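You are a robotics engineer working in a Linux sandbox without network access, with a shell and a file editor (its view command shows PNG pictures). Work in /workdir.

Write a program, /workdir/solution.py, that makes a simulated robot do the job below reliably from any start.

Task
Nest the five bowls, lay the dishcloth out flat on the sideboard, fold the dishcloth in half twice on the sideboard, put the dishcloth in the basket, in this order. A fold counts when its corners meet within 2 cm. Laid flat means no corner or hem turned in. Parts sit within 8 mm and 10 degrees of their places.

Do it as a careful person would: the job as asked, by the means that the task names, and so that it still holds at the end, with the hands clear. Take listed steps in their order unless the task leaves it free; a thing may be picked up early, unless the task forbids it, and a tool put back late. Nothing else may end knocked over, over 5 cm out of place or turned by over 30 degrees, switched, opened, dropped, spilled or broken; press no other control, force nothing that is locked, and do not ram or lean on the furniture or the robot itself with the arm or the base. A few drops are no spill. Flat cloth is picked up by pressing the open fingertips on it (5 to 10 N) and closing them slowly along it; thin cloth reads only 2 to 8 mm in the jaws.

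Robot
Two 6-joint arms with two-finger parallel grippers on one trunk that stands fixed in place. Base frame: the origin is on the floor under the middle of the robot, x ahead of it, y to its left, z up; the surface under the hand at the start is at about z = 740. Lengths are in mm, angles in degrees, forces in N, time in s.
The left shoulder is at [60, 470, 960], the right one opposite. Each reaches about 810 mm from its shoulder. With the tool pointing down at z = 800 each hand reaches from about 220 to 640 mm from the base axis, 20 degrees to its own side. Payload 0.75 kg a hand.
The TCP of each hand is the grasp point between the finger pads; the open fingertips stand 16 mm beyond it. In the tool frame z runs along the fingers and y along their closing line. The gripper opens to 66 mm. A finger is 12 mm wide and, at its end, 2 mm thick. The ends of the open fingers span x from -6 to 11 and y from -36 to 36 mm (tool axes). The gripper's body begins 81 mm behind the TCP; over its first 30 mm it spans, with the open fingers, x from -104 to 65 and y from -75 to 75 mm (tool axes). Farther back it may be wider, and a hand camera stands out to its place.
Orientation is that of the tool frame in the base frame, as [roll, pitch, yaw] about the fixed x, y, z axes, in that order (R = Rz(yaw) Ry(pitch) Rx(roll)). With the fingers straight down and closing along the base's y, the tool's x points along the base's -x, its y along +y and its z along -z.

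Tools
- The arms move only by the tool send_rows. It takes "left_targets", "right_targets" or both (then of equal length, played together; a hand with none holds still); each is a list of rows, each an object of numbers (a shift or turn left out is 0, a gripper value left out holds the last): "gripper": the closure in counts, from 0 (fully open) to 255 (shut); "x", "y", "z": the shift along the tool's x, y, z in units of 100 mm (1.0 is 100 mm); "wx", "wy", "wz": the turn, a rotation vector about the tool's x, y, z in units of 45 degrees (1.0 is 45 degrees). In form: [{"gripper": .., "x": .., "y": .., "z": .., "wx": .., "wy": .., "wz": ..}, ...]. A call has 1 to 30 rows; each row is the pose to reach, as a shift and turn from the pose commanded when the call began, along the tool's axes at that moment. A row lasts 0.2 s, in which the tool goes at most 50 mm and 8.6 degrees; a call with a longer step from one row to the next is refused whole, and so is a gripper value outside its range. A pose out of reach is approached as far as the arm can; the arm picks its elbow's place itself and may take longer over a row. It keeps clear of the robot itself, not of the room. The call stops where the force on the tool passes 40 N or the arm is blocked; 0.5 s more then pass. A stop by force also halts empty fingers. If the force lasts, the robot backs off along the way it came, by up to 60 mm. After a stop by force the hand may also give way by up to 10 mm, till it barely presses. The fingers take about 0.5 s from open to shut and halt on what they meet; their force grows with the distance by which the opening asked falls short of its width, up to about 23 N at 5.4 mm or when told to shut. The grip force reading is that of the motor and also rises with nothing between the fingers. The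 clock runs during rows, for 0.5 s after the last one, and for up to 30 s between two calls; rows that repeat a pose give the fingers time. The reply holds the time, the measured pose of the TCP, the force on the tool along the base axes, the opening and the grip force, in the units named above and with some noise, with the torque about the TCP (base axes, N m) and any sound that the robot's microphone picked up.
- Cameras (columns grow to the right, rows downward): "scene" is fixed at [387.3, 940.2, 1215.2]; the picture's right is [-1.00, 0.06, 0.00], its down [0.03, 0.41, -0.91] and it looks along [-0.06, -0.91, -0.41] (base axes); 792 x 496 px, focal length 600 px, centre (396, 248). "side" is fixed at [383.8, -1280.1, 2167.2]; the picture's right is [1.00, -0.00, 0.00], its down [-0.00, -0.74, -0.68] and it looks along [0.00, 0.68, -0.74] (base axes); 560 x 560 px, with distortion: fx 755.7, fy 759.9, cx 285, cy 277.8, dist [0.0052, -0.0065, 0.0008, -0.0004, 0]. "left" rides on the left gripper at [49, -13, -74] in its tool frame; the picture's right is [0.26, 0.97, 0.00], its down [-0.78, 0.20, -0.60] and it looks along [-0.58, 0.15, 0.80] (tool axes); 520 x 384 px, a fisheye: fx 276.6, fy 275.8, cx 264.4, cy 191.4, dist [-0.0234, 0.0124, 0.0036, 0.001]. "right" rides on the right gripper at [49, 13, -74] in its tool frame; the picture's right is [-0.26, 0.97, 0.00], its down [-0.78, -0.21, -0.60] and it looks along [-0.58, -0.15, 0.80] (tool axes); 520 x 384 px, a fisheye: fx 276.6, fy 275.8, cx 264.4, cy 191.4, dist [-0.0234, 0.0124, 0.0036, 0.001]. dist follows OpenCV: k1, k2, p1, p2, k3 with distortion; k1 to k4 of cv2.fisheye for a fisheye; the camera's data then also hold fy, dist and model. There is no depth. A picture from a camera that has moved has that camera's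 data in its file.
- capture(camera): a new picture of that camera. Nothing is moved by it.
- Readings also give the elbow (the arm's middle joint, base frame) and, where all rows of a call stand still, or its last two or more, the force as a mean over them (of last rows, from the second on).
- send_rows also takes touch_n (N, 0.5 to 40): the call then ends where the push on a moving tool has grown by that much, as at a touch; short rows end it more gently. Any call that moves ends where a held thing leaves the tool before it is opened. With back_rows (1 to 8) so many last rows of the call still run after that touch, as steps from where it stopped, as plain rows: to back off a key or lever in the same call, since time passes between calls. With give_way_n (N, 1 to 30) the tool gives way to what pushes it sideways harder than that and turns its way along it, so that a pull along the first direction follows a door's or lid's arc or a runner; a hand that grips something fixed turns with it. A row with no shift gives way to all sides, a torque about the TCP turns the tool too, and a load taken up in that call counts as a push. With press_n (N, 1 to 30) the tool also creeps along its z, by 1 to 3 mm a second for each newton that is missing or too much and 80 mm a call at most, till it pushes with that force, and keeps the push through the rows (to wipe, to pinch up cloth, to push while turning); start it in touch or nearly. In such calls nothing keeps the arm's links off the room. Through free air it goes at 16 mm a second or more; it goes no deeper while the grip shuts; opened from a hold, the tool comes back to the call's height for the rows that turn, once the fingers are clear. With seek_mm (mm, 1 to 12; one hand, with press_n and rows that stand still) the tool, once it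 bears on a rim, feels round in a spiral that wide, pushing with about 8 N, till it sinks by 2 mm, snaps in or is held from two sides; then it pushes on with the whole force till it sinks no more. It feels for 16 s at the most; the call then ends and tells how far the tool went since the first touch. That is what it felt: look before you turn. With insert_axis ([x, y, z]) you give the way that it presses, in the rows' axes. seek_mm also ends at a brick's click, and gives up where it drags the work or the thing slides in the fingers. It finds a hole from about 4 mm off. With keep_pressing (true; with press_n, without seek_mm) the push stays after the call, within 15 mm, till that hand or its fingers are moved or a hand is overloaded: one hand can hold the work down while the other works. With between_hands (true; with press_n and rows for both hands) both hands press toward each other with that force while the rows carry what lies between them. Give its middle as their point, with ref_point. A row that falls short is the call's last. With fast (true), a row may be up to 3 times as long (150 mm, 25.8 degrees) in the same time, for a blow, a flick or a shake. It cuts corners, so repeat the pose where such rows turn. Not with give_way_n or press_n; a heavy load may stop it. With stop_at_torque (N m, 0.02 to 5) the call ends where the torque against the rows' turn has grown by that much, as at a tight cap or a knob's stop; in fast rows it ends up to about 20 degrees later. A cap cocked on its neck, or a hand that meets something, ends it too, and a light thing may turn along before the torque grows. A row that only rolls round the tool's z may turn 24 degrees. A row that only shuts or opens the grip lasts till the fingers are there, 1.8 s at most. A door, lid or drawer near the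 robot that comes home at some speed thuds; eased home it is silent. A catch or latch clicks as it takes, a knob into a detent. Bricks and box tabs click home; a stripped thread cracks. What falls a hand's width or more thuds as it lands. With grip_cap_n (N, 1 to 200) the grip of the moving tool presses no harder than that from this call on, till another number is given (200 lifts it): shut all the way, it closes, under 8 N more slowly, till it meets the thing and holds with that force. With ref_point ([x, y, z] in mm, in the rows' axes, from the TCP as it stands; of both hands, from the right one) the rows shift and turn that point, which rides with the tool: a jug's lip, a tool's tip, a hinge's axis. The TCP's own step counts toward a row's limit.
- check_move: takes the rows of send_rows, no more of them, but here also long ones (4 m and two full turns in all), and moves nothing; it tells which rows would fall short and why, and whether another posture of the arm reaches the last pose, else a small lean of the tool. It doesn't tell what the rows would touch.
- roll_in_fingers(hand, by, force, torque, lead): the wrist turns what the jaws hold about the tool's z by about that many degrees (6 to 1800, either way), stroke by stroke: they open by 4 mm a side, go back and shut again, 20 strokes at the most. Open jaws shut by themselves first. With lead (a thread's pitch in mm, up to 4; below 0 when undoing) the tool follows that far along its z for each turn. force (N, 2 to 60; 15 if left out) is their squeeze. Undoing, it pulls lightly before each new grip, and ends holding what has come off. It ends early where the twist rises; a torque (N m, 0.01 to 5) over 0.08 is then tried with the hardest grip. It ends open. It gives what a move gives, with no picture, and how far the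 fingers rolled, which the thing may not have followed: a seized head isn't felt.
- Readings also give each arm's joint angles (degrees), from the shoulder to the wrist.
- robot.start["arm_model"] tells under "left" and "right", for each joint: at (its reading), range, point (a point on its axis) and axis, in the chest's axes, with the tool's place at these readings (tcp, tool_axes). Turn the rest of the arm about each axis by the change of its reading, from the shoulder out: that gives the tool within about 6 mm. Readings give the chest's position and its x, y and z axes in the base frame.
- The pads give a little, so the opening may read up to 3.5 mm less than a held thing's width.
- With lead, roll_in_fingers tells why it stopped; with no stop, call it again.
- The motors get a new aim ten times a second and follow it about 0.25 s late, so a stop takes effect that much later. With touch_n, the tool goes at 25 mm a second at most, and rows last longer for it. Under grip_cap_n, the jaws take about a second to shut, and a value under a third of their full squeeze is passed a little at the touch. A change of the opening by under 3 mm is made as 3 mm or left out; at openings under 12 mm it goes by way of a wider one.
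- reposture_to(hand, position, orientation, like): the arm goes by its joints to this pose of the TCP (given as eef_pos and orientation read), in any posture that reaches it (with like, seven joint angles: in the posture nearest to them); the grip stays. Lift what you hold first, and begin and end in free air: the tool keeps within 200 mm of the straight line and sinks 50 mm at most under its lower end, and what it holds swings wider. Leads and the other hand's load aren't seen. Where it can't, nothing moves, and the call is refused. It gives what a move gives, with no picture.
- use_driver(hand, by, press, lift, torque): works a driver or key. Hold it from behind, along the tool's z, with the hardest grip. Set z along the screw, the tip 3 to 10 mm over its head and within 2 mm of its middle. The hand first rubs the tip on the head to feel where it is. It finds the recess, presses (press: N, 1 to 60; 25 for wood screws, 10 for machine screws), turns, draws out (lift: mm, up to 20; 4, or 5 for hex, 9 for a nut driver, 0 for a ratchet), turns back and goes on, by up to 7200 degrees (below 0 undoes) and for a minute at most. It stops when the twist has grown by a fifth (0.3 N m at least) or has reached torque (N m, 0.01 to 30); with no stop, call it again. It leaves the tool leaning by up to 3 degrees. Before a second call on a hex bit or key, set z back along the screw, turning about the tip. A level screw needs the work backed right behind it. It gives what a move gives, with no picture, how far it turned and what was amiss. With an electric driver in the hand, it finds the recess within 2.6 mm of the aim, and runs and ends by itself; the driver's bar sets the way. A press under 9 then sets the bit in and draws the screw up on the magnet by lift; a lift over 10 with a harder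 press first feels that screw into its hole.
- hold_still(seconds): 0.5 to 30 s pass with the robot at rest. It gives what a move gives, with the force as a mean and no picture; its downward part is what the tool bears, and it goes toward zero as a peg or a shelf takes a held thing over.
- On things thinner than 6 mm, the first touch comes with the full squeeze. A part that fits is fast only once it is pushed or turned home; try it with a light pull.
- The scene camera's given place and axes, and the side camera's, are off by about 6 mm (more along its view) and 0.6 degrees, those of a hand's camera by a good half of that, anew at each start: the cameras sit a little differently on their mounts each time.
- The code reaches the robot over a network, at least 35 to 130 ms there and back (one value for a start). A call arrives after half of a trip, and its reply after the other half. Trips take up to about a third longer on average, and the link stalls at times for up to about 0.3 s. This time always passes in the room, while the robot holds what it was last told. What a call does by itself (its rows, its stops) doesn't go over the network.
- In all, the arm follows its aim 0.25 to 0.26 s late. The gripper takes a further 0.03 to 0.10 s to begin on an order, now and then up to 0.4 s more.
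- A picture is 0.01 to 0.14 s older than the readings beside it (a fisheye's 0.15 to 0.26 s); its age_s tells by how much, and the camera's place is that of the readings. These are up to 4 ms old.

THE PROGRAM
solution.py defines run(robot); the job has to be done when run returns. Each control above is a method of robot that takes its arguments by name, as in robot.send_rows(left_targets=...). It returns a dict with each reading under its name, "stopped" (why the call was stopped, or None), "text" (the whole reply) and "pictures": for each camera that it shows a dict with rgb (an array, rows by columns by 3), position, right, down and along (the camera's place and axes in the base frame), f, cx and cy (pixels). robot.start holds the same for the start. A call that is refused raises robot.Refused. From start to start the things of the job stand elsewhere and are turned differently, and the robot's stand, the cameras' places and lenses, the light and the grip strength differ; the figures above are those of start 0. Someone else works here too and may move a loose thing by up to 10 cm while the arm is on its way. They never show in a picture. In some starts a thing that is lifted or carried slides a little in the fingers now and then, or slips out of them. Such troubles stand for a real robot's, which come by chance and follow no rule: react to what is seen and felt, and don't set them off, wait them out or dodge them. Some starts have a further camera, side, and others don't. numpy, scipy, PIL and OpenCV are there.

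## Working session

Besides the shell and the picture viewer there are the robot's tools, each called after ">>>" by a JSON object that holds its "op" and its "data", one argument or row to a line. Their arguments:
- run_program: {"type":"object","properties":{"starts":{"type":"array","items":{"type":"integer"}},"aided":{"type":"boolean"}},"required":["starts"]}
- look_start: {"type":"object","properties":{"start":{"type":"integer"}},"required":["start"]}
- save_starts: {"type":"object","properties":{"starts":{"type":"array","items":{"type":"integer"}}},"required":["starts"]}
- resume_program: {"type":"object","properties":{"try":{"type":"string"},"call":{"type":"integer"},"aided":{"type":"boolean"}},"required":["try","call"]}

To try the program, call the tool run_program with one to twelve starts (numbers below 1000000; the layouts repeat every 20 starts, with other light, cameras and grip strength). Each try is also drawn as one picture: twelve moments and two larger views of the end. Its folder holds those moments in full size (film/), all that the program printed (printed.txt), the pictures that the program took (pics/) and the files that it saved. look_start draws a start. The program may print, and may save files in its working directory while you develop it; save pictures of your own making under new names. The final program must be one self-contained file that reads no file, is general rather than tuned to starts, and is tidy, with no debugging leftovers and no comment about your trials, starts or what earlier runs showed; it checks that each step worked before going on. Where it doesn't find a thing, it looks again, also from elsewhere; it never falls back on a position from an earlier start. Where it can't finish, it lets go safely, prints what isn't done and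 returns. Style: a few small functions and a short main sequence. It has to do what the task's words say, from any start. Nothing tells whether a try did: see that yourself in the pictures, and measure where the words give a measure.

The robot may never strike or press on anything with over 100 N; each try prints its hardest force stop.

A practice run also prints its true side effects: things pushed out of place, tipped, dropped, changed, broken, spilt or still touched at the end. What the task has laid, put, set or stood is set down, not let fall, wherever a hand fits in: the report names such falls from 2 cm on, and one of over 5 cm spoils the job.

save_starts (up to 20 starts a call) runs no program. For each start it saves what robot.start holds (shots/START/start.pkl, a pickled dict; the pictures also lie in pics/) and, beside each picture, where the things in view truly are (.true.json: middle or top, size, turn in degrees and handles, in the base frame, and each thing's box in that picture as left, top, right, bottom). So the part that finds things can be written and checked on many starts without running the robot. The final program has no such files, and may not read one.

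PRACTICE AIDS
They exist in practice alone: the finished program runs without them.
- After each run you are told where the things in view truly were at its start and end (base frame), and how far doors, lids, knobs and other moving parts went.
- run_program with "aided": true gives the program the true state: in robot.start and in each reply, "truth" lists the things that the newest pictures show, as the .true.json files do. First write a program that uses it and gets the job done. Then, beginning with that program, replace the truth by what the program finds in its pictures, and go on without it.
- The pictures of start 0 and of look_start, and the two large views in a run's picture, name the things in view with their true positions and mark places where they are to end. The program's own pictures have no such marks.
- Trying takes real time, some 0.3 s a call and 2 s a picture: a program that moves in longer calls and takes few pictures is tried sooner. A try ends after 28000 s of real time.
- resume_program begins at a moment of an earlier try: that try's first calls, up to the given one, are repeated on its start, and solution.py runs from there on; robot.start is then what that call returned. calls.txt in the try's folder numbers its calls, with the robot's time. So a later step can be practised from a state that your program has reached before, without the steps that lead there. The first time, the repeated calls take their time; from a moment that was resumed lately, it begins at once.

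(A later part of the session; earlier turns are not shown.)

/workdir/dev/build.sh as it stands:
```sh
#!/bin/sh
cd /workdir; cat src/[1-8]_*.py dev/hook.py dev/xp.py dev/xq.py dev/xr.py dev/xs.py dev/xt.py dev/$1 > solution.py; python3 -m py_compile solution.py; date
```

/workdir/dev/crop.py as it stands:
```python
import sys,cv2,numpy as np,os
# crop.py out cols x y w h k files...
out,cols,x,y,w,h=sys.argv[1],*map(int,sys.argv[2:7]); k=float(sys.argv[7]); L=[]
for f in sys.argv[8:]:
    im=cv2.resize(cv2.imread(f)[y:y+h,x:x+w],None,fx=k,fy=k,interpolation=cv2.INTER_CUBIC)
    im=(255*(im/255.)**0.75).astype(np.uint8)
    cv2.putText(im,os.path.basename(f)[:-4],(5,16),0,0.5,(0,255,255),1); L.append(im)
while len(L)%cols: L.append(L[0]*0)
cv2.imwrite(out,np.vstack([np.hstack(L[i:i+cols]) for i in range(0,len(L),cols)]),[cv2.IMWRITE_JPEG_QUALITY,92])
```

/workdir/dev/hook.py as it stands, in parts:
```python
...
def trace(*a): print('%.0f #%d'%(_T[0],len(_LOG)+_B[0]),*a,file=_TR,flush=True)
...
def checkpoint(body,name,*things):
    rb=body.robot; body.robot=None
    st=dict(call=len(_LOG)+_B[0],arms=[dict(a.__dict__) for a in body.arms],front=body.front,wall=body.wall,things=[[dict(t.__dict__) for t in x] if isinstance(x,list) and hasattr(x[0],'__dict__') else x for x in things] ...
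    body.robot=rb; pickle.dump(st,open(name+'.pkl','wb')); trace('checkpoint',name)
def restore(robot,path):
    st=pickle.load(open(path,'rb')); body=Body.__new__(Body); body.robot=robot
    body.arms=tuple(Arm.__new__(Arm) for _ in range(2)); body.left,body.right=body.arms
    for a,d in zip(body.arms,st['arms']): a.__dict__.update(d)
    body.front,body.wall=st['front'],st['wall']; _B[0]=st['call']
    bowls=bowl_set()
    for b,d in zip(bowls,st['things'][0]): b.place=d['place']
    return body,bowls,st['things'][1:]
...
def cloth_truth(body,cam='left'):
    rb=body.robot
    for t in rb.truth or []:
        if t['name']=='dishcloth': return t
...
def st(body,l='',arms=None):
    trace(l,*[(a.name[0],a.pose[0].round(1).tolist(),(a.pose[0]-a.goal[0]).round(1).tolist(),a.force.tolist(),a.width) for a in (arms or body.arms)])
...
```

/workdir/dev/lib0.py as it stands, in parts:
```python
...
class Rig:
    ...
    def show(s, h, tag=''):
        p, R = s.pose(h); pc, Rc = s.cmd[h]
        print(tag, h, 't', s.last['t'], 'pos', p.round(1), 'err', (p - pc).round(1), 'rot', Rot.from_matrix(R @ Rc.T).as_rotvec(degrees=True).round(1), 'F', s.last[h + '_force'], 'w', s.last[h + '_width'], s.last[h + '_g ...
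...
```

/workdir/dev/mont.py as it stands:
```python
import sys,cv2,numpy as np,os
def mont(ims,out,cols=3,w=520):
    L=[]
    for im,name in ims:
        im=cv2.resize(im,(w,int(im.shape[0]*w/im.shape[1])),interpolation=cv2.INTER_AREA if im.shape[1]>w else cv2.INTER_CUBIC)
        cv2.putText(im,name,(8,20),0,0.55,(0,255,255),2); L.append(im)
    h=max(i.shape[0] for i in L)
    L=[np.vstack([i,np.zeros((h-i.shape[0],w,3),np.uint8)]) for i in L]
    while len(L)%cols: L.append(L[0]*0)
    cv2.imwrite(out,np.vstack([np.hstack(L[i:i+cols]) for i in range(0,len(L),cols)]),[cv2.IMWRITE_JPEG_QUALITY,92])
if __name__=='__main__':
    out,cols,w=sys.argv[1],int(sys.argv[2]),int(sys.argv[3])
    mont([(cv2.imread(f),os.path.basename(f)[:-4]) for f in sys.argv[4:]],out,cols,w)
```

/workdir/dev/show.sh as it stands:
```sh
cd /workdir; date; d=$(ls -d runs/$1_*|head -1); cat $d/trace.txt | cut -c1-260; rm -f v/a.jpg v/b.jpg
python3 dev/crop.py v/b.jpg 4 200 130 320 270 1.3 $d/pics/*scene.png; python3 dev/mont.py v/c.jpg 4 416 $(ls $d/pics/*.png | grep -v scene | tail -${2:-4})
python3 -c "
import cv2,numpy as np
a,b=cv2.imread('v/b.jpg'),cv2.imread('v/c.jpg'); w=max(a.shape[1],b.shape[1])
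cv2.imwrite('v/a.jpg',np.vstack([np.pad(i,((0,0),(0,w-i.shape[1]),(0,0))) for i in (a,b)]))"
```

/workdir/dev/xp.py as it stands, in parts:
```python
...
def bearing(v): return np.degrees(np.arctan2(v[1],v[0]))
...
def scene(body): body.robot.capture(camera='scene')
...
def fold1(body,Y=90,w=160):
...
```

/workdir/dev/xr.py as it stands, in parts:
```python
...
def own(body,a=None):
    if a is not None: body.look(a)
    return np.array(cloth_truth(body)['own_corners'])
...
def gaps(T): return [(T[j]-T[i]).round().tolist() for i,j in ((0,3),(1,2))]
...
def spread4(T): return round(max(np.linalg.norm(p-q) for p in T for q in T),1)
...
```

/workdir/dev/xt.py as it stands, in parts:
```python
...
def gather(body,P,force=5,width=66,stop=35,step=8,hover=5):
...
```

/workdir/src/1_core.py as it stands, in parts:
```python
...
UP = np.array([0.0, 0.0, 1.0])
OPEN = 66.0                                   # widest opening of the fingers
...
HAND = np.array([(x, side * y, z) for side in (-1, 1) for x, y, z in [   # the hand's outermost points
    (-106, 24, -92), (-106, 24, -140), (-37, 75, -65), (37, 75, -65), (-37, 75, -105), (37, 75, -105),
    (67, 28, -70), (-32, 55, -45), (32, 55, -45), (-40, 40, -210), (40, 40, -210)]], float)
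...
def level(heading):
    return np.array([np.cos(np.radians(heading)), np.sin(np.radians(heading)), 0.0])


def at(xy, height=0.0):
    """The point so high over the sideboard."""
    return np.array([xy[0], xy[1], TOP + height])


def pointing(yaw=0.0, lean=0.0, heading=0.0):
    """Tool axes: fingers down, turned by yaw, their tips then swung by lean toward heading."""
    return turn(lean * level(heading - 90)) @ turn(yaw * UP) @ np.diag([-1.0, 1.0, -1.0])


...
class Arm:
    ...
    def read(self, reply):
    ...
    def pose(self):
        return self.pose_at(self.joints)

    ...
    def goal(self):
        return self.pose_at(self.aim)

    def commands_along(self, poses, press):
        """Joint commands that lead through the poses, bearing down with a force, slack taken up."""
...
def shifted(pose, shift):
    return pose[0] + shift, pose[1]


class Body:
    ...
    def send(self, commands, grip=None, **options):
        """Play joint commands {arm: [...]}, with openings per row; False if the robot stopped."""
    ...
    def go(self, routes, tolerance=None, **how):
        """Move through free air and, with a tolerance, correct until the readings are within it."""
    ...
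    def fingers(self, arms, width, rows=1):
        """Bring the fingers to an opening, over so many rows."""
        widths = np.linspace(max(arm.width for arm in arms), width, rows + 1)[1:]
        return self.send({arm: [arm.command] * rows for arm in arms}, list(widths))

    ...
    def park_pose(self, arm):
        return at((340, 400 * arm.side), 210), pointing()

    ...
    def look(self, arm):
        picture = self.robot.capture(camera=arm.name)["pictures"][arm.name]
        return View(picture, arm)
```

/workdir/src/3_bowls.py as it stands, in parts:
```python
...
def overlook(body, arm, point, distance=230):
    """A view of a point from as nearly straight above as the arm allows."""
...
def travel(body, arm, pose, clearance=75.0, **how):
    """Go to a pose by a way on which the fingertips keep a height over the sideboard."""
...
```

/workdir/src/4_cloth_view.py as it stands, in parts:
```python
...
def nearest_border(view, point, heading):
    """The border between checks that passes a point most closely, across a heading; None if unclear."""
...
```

View /workdir/v/a.jpg

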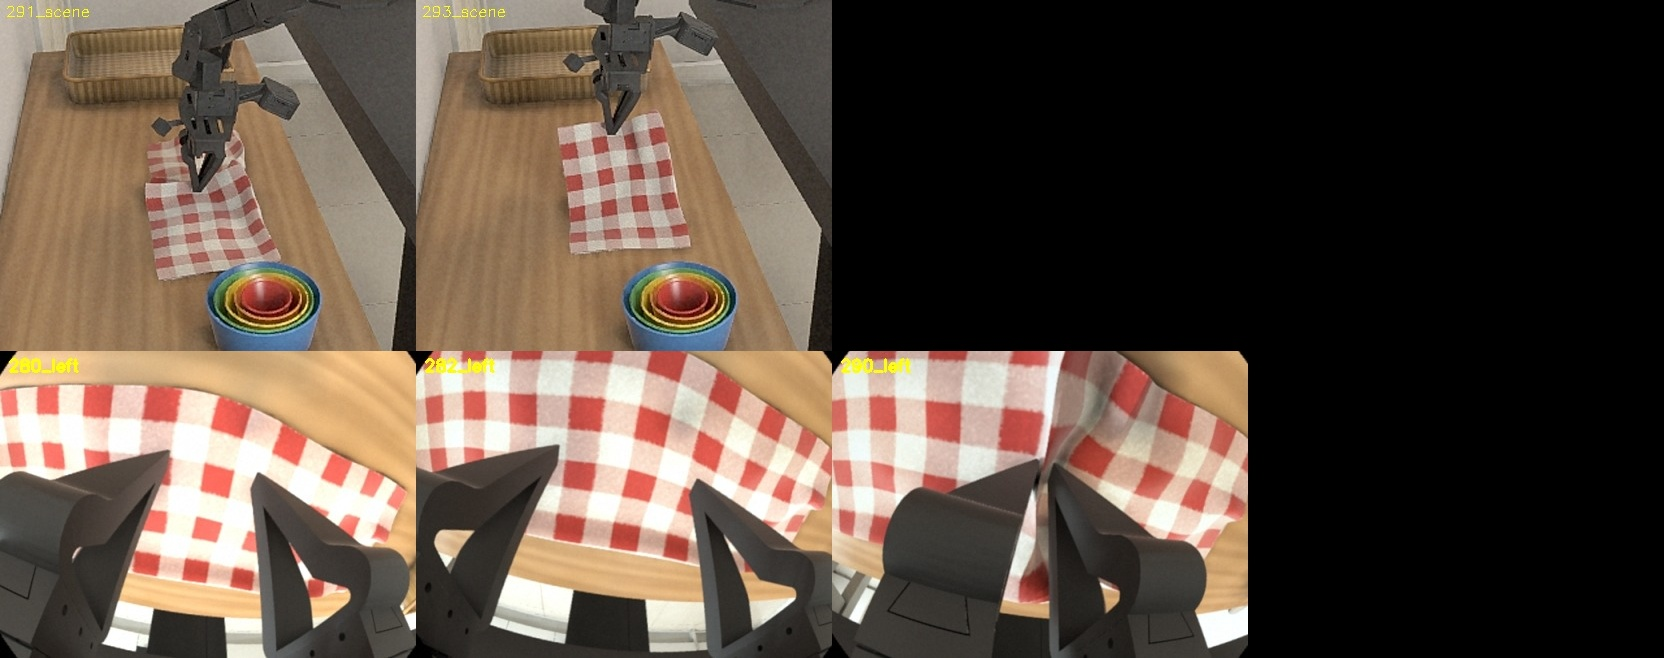

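```bash
cd /workdir
cat >> dev/xt.py <<'E'
def rel4(body,l):
    t=cloth_truth(body); T=np.array(t['own_corners']); trace(l,'spread',spread4(T),'mean',T.mean(0).round(),(T-T.mean(0)).round().astype(int).tolist(),t['top_z'],t['lies_open']); return T
def take2(body,a,v=62,yaw=180,stop=35,hover=8):
    T=own(body,a); n=bearing((T[0]+T[3]-T[1]-T[2]))-90; c=at(T[[2,3]].mean(0),4)-level(n)*v
    ax=pointing(n+yaw,5,n); off=level(n)*5.5+UP*.5
    travel(body,a,(c+off+35*UP,ax),clearance=60,width=OPEN,rest=2); q=nearest_border(body.look(a),c,n+90); trace('border',(q-c).round(1))
    P=(q+off,ax); gather(body,{a:P},stop=stop,hover=hover); body.look(a); scene(body)
    body.go({a:[shifted(P,100*UP)]},speed=70,rest=0); body.go({a:[shifted(P,195*UP)]},speed=70,rest=1); rel4(body,'up'); scene(body)
def land(body,a,X,Y,yaw=90,roll=35,floor=0,drag=195,low=16):
    def way(x,h,roll): return at((x,Y),h+floor),pointing(yaw,roll,0)
    travel(body,a,way(X+drag,190,18),speed=90,rest=6); rel4(body,'hang'); scene(body); body.look(a)
    body.go({a:[way(X+drag-3,172,18),way(X+drag-35,150,18)]},speed=60,rest=1); rel4(body,'base'); scene(body)
    body.go({a:[way(X+82,85,max(18,roll/2))]},speed=60,rest=0); rel4(body,'mid'); scene(body)
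    body.go({a:[way(X+20,low+14,roll),way(X,low,roll)]},speed=60,rest=2); rel4(body,'low'); st(body,'low',[a]); body.look(a); scene(body)
    body.fingers([a],24)
    body.go({a:[shifted(a.goal,-60*a.goal[1][:,2])]},speed=60,rest=2); body.fingers([a],OPEN)
    rel4(body,'released'); overlook(body,a,at((X+70,Y)),240); scene(body); trace(cloth_truth(body)['corners'])
E
cat > dev/m31.py <<'E'
def main(robot):
    body,BOWLS,_=restore(robot,'/workdir/runs/043_start18/fold1.pkl')
    L,R=body.arms; travel(body,L,body.park_pose(L)); trace(gaps(own(body,R)))
    take2(body,R); checkpoint(body,'up',BOWLS)
    land(body,R,350,-110)
    checkpoint(body,'fold2',BOWLS)
E
sh dev/build.sh m31.py
```

```text
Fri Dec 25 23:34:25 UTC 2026
```

>>> {"op": "resume_program", "data": {
  "try": "043_start18",
  "call": 229,
  "aided": true
}}

```text
start 18: the program ran to its end; ended at 380 s after 32 calls; force stops 0; side effects: none; picture: runs/058_start18/film.png
truly, at the start (base frame, mm): blue prep bowl middle [361.0, 168.0, 765.0], turned -100.0 degrees; green prep bowl middle [542.0, 362.0, 763.0], turned -95.0 degrees; yellow prep bowl middle [396.0, 384.0, 761.0], turned -90.0 degrees; orange prep bowl middle [585.0, 124.0, 759.0], turned -90.0 degrees; red prep bowl middle [557.0, 233.0, 757.0], turned -62.0 degrees; dishcloth middle [417.0, -27.0, 753.0], its own corners [[337.0, 77.0, 741.0], [332.0, -116.0, 741.0], [520.0, -131.0, 751.0], [513.0, 61.0, 741.0]], 40% lying open; sideboard top [448.0, -30.0, 740.0], turned 90.0 degrees; cloth basket top [440.0, -355.0, 744.0], turned -90.0 degrees; basket middle [440.0, -355.0, 762.0], turned -90.0 degrees
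truly, at the end (base frame, mm): blue prep bowl middle [361.0, 317.0, 765.0], turned -99.0 degrees; green prep bowl middle [361.0, 319.0, 767.0], turned -89.0 degrees; yellow prep bowl middle [359.0, 320.0, 769.0], turned -88.0 degrees; orange prep bowl middle [357.0, 318.0, 771.0], turned -164.0 degrees; red prep bowl middle [358.0, 317.0, 773.0], turned -56.0 degrees; dishcloth middle [423.0, -110.0, 749.0], its own corners [[512.0, -185.0, 741.0], [507.0, -162.0, 741.0], [487.0, -180.0, 741.0], [510.0, -179.0, 744.0]], 28% lying open; sideboard top [448.0, -30.0, 740.0], turned 90.0 degrees; cloth basket top [440.0, -357.0, 744.0], turned -90.0 degrees; basket middle [440.0, -357.0, 762.0], turned -90.0 degrees
```

```bash
sh /workdir/dev/show.sh 058
```

```text
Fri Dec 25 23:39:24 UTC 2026
337 #231 [[9.0, -2.0, 1.0], [6.0, 1.0, 1.0]]
344 #234 border [-0.  -0.9  0. ]
347 #237 press 0 [([-0.3, -1.0, -0.3], np.float64(5.8), 3.0, np.float64(0.25))]
350 #238 closed [35.2] [[6.0, -18.0], [7.0, 20.0], [9.0, 21.0], [6.0, -19.0]] [np.float64(9.4)]
352 #239 hover ('r', [360.0, -45.6, 746.1], [-2.0, -2.3, -6.4], [4.3, 6.3, -3.6], 34.7)
354 #240 shut [3.8] [[10.0, -24.0], [9.0, 23.0], [16.0, 31.0], [9.0, -25.0]] [np.float64(-1.5)]
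358 #244 up spread 34.2 mean [427. -62. 775.] [[8, 4, -5], [-7, 4, -5], [-5, -20, 10], [3, 12, 1]] 953.0 0.09
358 #245 checkpoint up
363 #246 hang spread 32.8 mean [ 550. -170.  764.] [[4, -8, -5], [6, 6, -5], [-22, 2, 8], [10, 0, 1]] 943.0 0.1
365 #249 base spread 53.8 mean [ 546. -170.  741.] [[11, -10, 0], [7, 9, 0], [-35, 5, 0], [18, -4, 0]] 899.0 0.13
368 #251 mid spread 36.0 mean [ 549. -173.  741.] [[8, -9, 0], [1, 14, 0], [-23, -2, 0], [13, -3, 1]] 836.0 0.22
371 #253 low spread 26.2 mean [ 504. -176.  742.] [[8, -8, -1], [2, 14, -1], [-16, -4, -1], [6, -2, 2]] 780.0 0.27
371 #253 low ('r', [349.5, -110.4, 755.9], [-0.5, -0.4, -0.1], [1.8, 1.6, 2.9], 2.8)
376 #258 released spread 26.9 mean [ 504. -176.  742.] [[8, -8, -1], [3, 14, -1], [-17, -4, -1], [6, -2, 2]] 779.0 0.28
380 #261 [[326.0, -174.0, 741.0], [512.0, -185.0, 741.0], [513.0, -50.0, 749.0], [344.0, -43.0, 742.0]]
380 #261 checkpoint fold2
```

View /workdir/v/a.jpg

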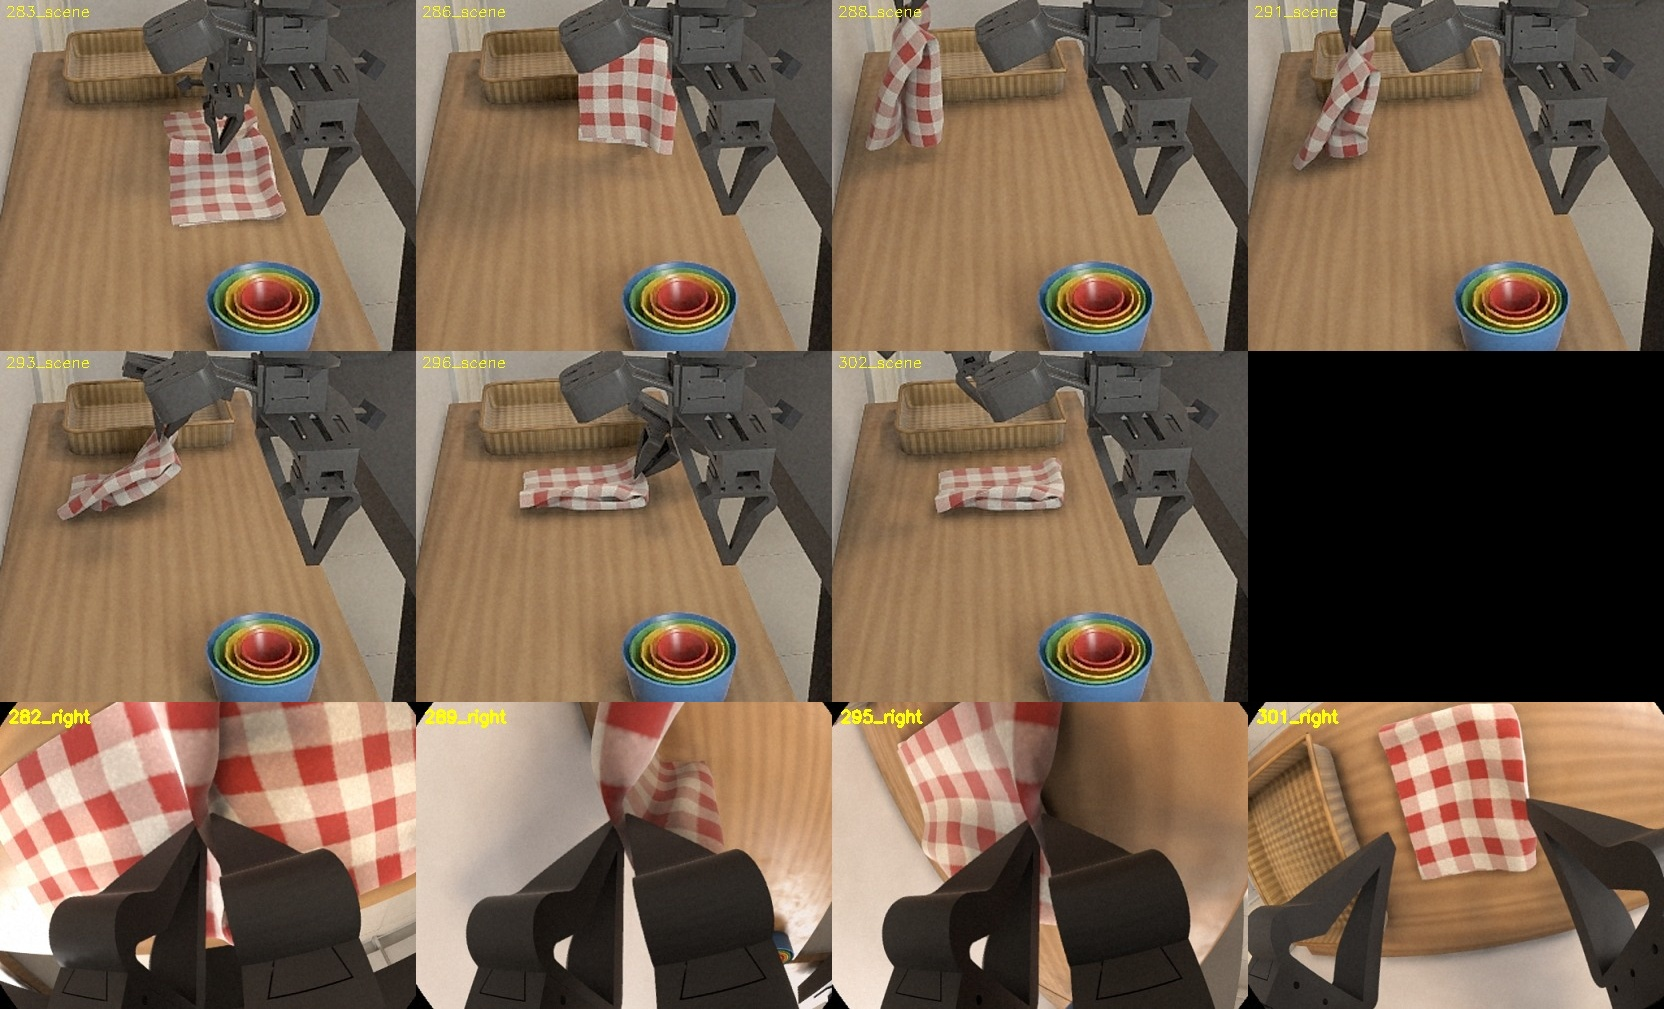

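```bash
cd /workdir
cat >> dev/xt.py <<'E'
def land2(body,a,X,Y,yaw=90,roll=35,floor=0,drag=205,low=16,skim=160):
    def way(x,h,roll): return at((x,Y),h+floor),pointing(yaw,roll,0)
    travel(body,a,way(X+drag,190,18),speed=90,rest=6); rel4(body,'hang'); scene(body)
    body.go({a:[way(X+drag-5,skim+12,18),way(X+drag-25,skim,18),way(X+135,skim-8,18)]},speed=60,rest=1); rel4(body,'base'); scene(body)
    body.go({a:[way(X+66,85,max(18,roll*.7))]},speed=60,rest=0); rel4(body,'mid'); scene(body)
    body.go({a:[way(X+14,low+16,roll),way(X,low,roll)]},speed=60,rest=2); rel4(body,'low'); st(body,'low',[a]); scene(body)
    body.fingers([a],24)
    body.go({a:[shifted(a.goal,-60*a.goal[1][:,2])]},speed=60,rest=2); body.fingers([a],OPEN)
    rel4(body,'released'); overlook(body,a,at((X+70,Y)),240); scene(body); trace(cloth_truth(body)['corners'])
E
cat > dev/m31.py <<'E'
def main(robot):
    body,BOWLS,_=restore(robot,'/workdir/runs/043_start18/fold1.pkl')
    L,R=body.arms; travel(body,L,(at((300,480),250),pointing(0))); trace(gaps(own(body,R)))
    take2(body,R,v=46,yaw=0); checkpoint(body,'up',BOWLS)
    land2(body,R,345,-110)
    checkpoint(body,'fold2',BOWLS)
E
sh dev/build.sh m31.py
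```

```text
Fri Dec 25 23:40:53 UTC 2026
```

>>> {"op": "resume_program", "data": {
  "try": "043_start18",
  "call": 229,
  "aided": true
}}

```text
start 18: the program ran to its end; ended at 380 s after 34 calls; force stops 0; side effects: none; picture: runs/059_start18/film.png
truly, at the start (base frame, mm): blue prep bowl middle [361.0, 168.0, 765.0], turned -100.0 degrees; green prep bowl middle [542.0, 362.0, 763.0], turned -95.0 degrees; yellow prep bowl middle [396.0, 384.0, 761.0], turned -90.0 degrees; orange prep bowl middle [585.0, 124.0, 759.0], turned -90.0 degrees; red prep bowl middle [557.0, 233.0, 757.0], turned -62.0 degrees; dishcloth middle [417.0, -27.0, 753.0], its own corners [[337.0, 77.0, 741.0], [332.0, -116.0, 741.0], [520.0, -131.0, 751.0], [513.0, 61.0, 741.0]], 40% lying open; sideboard top [448.0, -30.0, 740.0], turned 90.0 degrees; cloth basket top [440.0, -355.0, 744.0], turned -90.0 degrees; basket middle [440.0, -355.0, 762.0], turned -90.0 degrees
truly, at the end (base frame, mm): blue prep bowl middle [361.0, 317.0, 765.0], turned -99.0 degrees; green prep bowl middle [361.0, 319.0, 767.0], turned -89.0 degrees; yellow prep bowl middle [359.0, 320.0, 769.0], turned -88.0 degrees; orange prep bowl middle [357.0, 318.0, 771.0], turned -164.0 degrees; red prep bowl middle [358.0, 317.0, 773.0], turned -56.0 degrees; dishcloth middle [431.0, -119.0, 751.0], its own corners [[519.0, -52.0, 741.0], [518.0, -52.0, 743.0], [491.0, -33.0, 741.0], [481.0, -52.0, 741.0]], 27% lying open; sideboard top [448.0, -30.0, 740.0], turned 90.0 degrees; cloth basket top [440.0, -357.0, 744.0], turned -90.0 degrees; basket middle [440.0, -357.0, 762.0], turned -90.0 degrees
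```

```bash
sh /workdir/dev/show.sh 059
```

```text
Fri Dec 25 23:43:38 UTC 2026
337 #231 [[9.0, -2.0, 1.0], [6.0, 1.0, 1.0]]
340 #234 border [-0.  -0.2  0. ]
347 #241 press 1 [([0.7, -0.1, -0.2], np.float64(4.2), np.float64(5.2), np.float64(0.15))]
350 #242 closed [35.5] [[9.0, -14.0], [4.0, 10.0], [11.0, 18.0], [9.0, -19.0]] [np.float64(5.9)]
352 #243 hover ('r', [377.5, -44.3, 750.8], [-0.5, -1.2, -1.7], [2.6, 4.8, -4.4], 35.9)
353 #244 shut [2.2] [[20.0, -23.0], [7.0, 12.0], [15.0, 22.0], [19.0, -29.0]] [np.float64(-0.2)]
358 #248 up spread 56.0 mean [448. -53. 777.] [[5, 11, -9], [2, 9, -8], [-12, -36, 11], [5, 17, 5]] 956.0 0.1
358 #249 checkpoint up
363 #250 hang spread 49.7 mean [562. -54. 769.] [[-7, 1, -11], [-5, 1, -7], [30, -3, 13], [-19, 0, 5]] 945.0 0.1
365 #252 base spread 41.6 mean [528. -58. 742.] [[16, 0, -1], [16, -1, 1], [-8, 8, 0], [-24, -7, -1]] 902.0 0.16
368 #254 mid spread 42.1 mean [532. -55. 742.] [[16, -3, -1], [16, -3, 1], [-5, 12, 1], [-26, -5, -1]] 838.0 0.22
371 #256 low spread 38.0 mean [502. -47. 742.] [[17, -5, 0], [15, -5, 2], [-12, 14, 0], [-21, -5, 0]] 792.0 0.26
371 #256 low ('r', [346.8, -107.0, 761.5], [1.8, 3.0, 5.5], [0.8, 2.2, 2.8], 2.0)
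375 #260 released spread 38.0 mean [502. -47. 742.] [[17, -5, 0], [16, -5, 2], [-11, 14, 0], [-21, -5, 0]] 791.0 0.27
379 #263 [[323.0, -61.0, 741.0], [371.0, -199.0, 760.0], [531.0, -136.0, 777.0], [491.0, -33.0, 741.0]]
379 #263 checkpoint fold2
```

View /workdir/v/a.jpg

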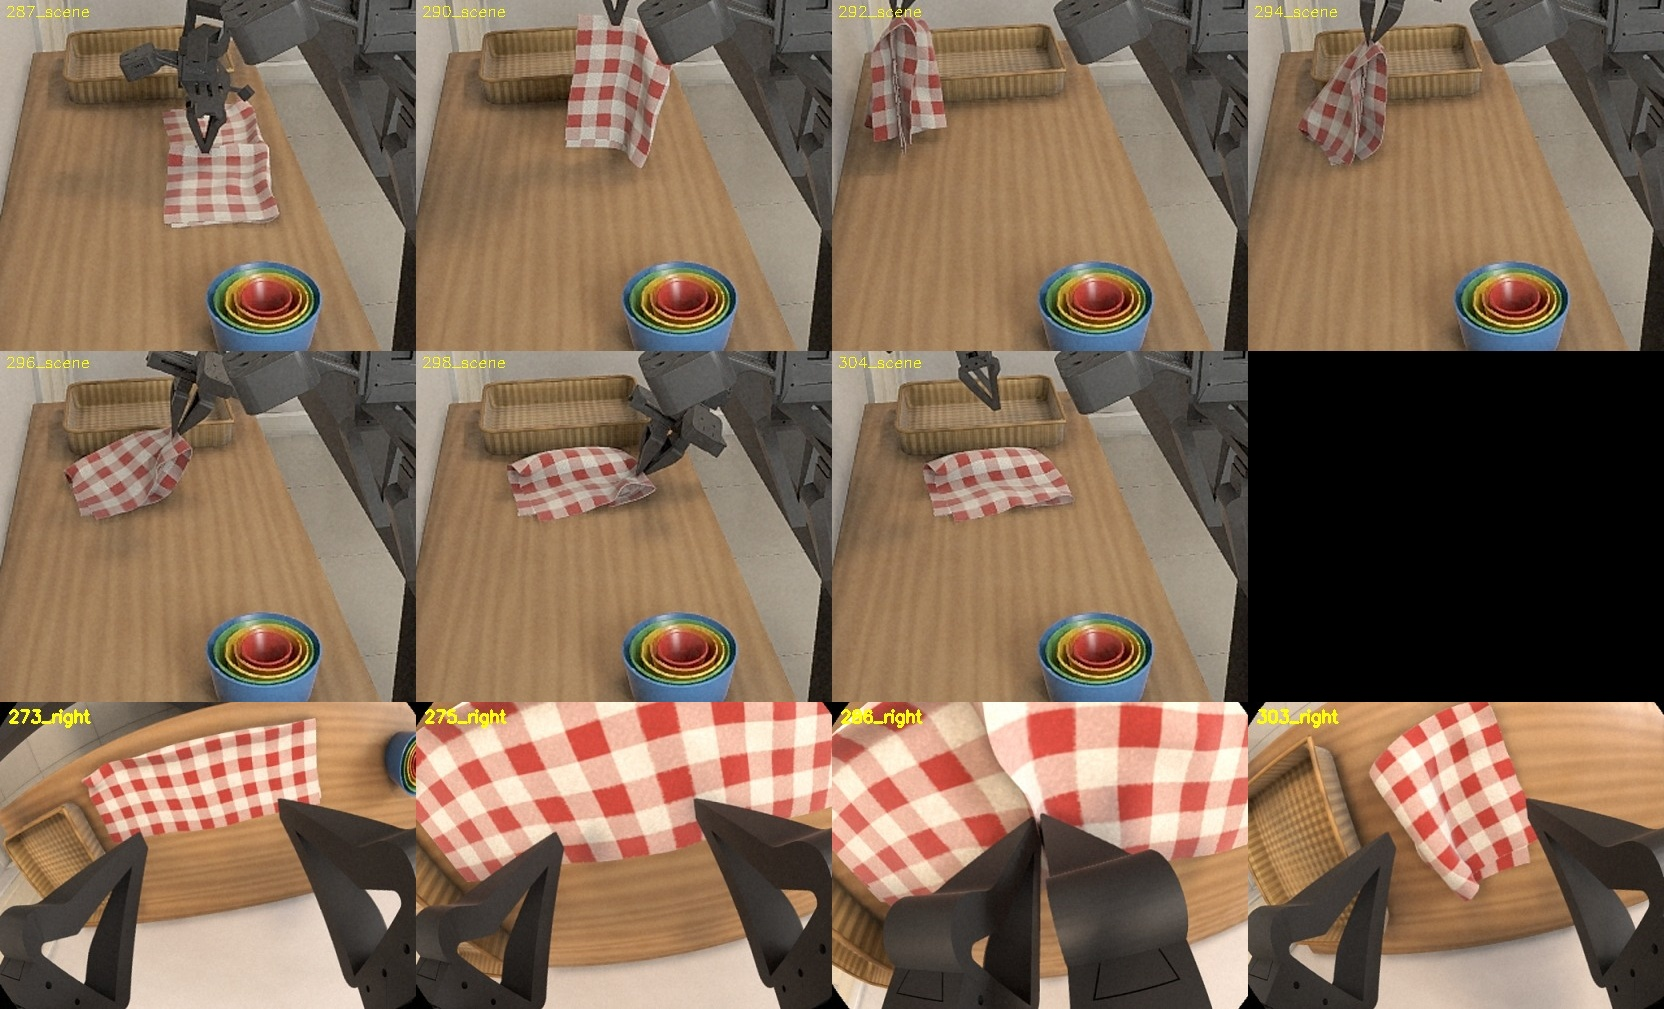

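```bash
cd /workdir
cat >> dev/xt.py <<'E'
def dab(body,a,p,n,width=45,force=7):
    P=at(p,4)+level(n)*0,pointing(n,0,n)
    travel(body,a,shifted(P,30*UP),clearance=30,width=width,rest=0)
    body.go({a:[shifted(P,4*UP)]},speed=60,rest=0); body.go({a:[P]},press=force,rest=1); z=(a.pose[0]-P[0]).round(1)
    body.go({a:[shifted(P,30*UP)]},speed=90,rest=0); return z.tolist()
def dab_crease(body,a):
    T=own(body,a); n=bearing((T[0]+T[3]-T[1]-T[2]))-90; m=T.mean(0)
    trace('before',cloth_truth(body)['top_z'],cloth_truth(body)['corners'])
    trace([dab(body,a,m-level(n)*122+level(n+90)*y,n) for y in (-140,-47,47,140)])
    overlook(body,a,at(m-level(n)*70),260); scene(body); trace('after',cloth_truth(body)['top_z'],cloth_truth(body)['corners'],gaps(own(body)))
def shake(body,a,heading,amp=18):
    g=a.goal; poses=[shifted(g,level(heading)*amp*s) for s in (1,1,-1,-1,1,1,-1,-1,.6,.6,-.4,-.4,0,0,0,0,0,0,0,0)]
    cmds,a.aim,a.lead=a.commands_along(poses,0); body.send({a:cmds})
E
python3 - <<'E'
s=open('dev/xt.py').read()
s=s.replace("rel4(body,'hang'); scene(body)\n    body.go({a:[way(X+drag-5","rel4(body,'hang'); scene(body)\n    if SHAKE: shake(body,a,0); rel4(body,'shaken'); scene(body)\n    body.go({a:[way(X+drag-5")
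s+="SHAKE=False\n"
open('dev/xt.py','w').write(s)
E
cat > dev/m31.py <<'E'
SHAKE=True
def main(robot):
    body,BOWLS,_=restore(robot,'/workdir/runs/043_start18/fold1.pkl')
    L,R=body.arms; travel(body,L,(at((300,480),250),pointing(0))); trace(gaps(own(body,R)))
    dab_crease(body,R); checkpoint(body,'dabbed',BOWLS)
    take2(body,R,v=66,yaw=0,stop=32,hover=5); checkpoint(body,'up',BOWLS)
    land2(body,R,345,-110)
    checkpoint(body,'fold2',BOWLS)
E
sh dev/build.sh m31.py
```

```text
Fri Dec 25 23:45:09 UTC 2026
```

>>> {"op": "resume_program", "data": {
  "try": "043_start18",
  "call": 229,
  "aided": true
}}

```text
start 18: the program ran to its end; ended at 352 s after 15 calls; force stops 0; side effects: none; picture: runs/060_start18/film.png
truly, at the start (base frame, mm): blue prep bowl middle [361.0, 168.0, 765.0], turned -100.0 degrees; green prep bowl middle [542.0, 362.0, 763.0], turned -95.0 degrees; yellow prep bowl middle [396.0, 384.0, 761.0], turned -90.0 degrees; orange prep bowl middle [585.0, 124.0, 759.0], turned -90.0 degrees; red prep bowl middle [557.0, 233.0, 757.0], turned -62.0 degrees; dishcloth middle [417.0, -27.0, 753.0], its own corners [[337.0, 77.0, 741.0], [332.0, -116.0, 741.0], [520.0, -131.0, 751.0], [513.0, 61.0, 741.0]], 40% lying open; sideboard top [448.0, -30.0, 740.0], turned 90.0 degrees; cloth basket top [440.0, -355.0, 744.0], turned -90.0 degrees; basket middle [440.0, -355.0, 762.0], turned -90.0 degrees
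truly, at the end (base frame, mm): blue prep bowl middle [361.0, 317.0, 765.0], turned -99.0 degrees; green prep bowl middle [361.0, 319.0, 767.0], turned -89.0 degrees; yellow prep bowl middle [359.0, 320.0, 769.0], turned -88.0 degrees; orange prep bowl middle [357.0, 318.0, 771.0], turned -164.0 degrees; red prep bowl middle [358.0, 317.0, 773.0], turned -56.0 degrees; dishcloth middle [348.0, -47.0, 743.0], its own corners [[411.0, 132.0, 741.0], [399.0, -224.0, 741.0], [407.0, -224.0, 741.0], [419.0, 128.0, 742.0]], 52% lying open; sideboard top [448.0, -30.0, 740.0], turned 90.0 degrees; cloth basket top [440.0, -357.0, 744.0], turned -90.0 degrees; basket middle [440.0, -357.0, 762.0], turned -90.0 degrees
] + trail[-1:] * rest, press)
                  ~~~~~~~~~~~~~~~~~~^^^^^^^^^^^^^^^^^^^^^^^^^^^^^^^^^^^^^^
  File "solution.py", line 171, in commands_along
    raise Unfinished(f"the {self.name} hand cannot reach {pose[0].round()}")
<run_path>.Unfinished: the right hand cannot reach [298. 100. 774.]
```

```bash
sh /workdir/dev/show.sh 060
```

```text
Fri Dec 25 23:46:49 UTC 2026
337 #231 [[9.0, -2.0, 1.0], [6.0, 1.0, 1.0]]
337 #232 before 759.0 [[285.0, -217.0, 745.0], [411.0, -223.0, 742.0], [426.0, 134.0, 742.0], [288.0, 132.0, 753.0]]
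352 #244 2+level(n+90)*y,n) for y in (-140,-47,47,140)])
           ~~~^^^^^^^^^^^^^^^^^^^^^^^^^^^^^^^^^^^^^^^
  File "solution.py", line 1578, in dab
    travel(body,a,shifted(P,30*UP),clearance=30,width=width,rest=0)
    ~~~~~~^^^^^^^^^^^^^^^^^^^^^^^^^^^^^^^^^^^^^^^^^^^^^^^^^^^^^^^^^
  File "solution.py", line 620, in travel
    body.go({arm: route + [pose]}, **how)
    ~~~~~~~^^^^^^^^^^^^^^^^^^^^^^^^^^^^^^
  File "solution.py", line 251, in go
    if not self.move(routes, **how):
           ~~~~~~~~~^^^^^^^^^^^^^^^
  File "solution.py", line 241, in move
    plans = {arm: arm.commands_along(trail[1:] + trail[-1:] * rest, press)
                  ~~~~~~~~~~~~~~~~~~^^^^^^^^^^^^^^^^^^^^^^^^^^^^^^^^^^^^^^
  File "solution.py", line 171, in commands_along
    raise Unfinished(f"the {self.name} hand cannot reach {pose[0].round()}")
<run_path>.Unfinished: the right hand cannot reach [298. 100. 774.]
[ WARN:0@0.006] global loadsave.cpp:275 findDecoder imread_('runs/060_start18/pics/*scene.png'): can't open/read file: check file path/integrity
Traceback (most recent call last):
  File "/workdir/dev/crop.py", line 5, in <module>
    im=cv2.resize(cv2.imread(f)[y:y+h,x:x+w],None,fx=k,fy=k,interpolation=cv2.INTER_CUBIC)
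                  ~~~~~~~~~~~~~^^^^^^^^^^^^^
TypeError: 'NoneType' object is not subscriptable
[ WARN:0@0.005] global loadsave.cpp:275 findDecoder imread_('v/b.jpg'): can't open/read file: check file path/integrity
Traceback (most recent call last):
  File "<string>", line 3, in <module>
    a,b=cv2.imread('v/b.jpg'),cv2.imread('v/c.jpg'); w=max(a.shape[1],b.shape[1])
                                                           ^^^^^^^
AttributeError: 'NoneType' object has no attribute 'shape'
```

View /workdir/v/a.jpg

```text
The path /workdir/v/a.jpg does not exist. Please provide a valid path.
```

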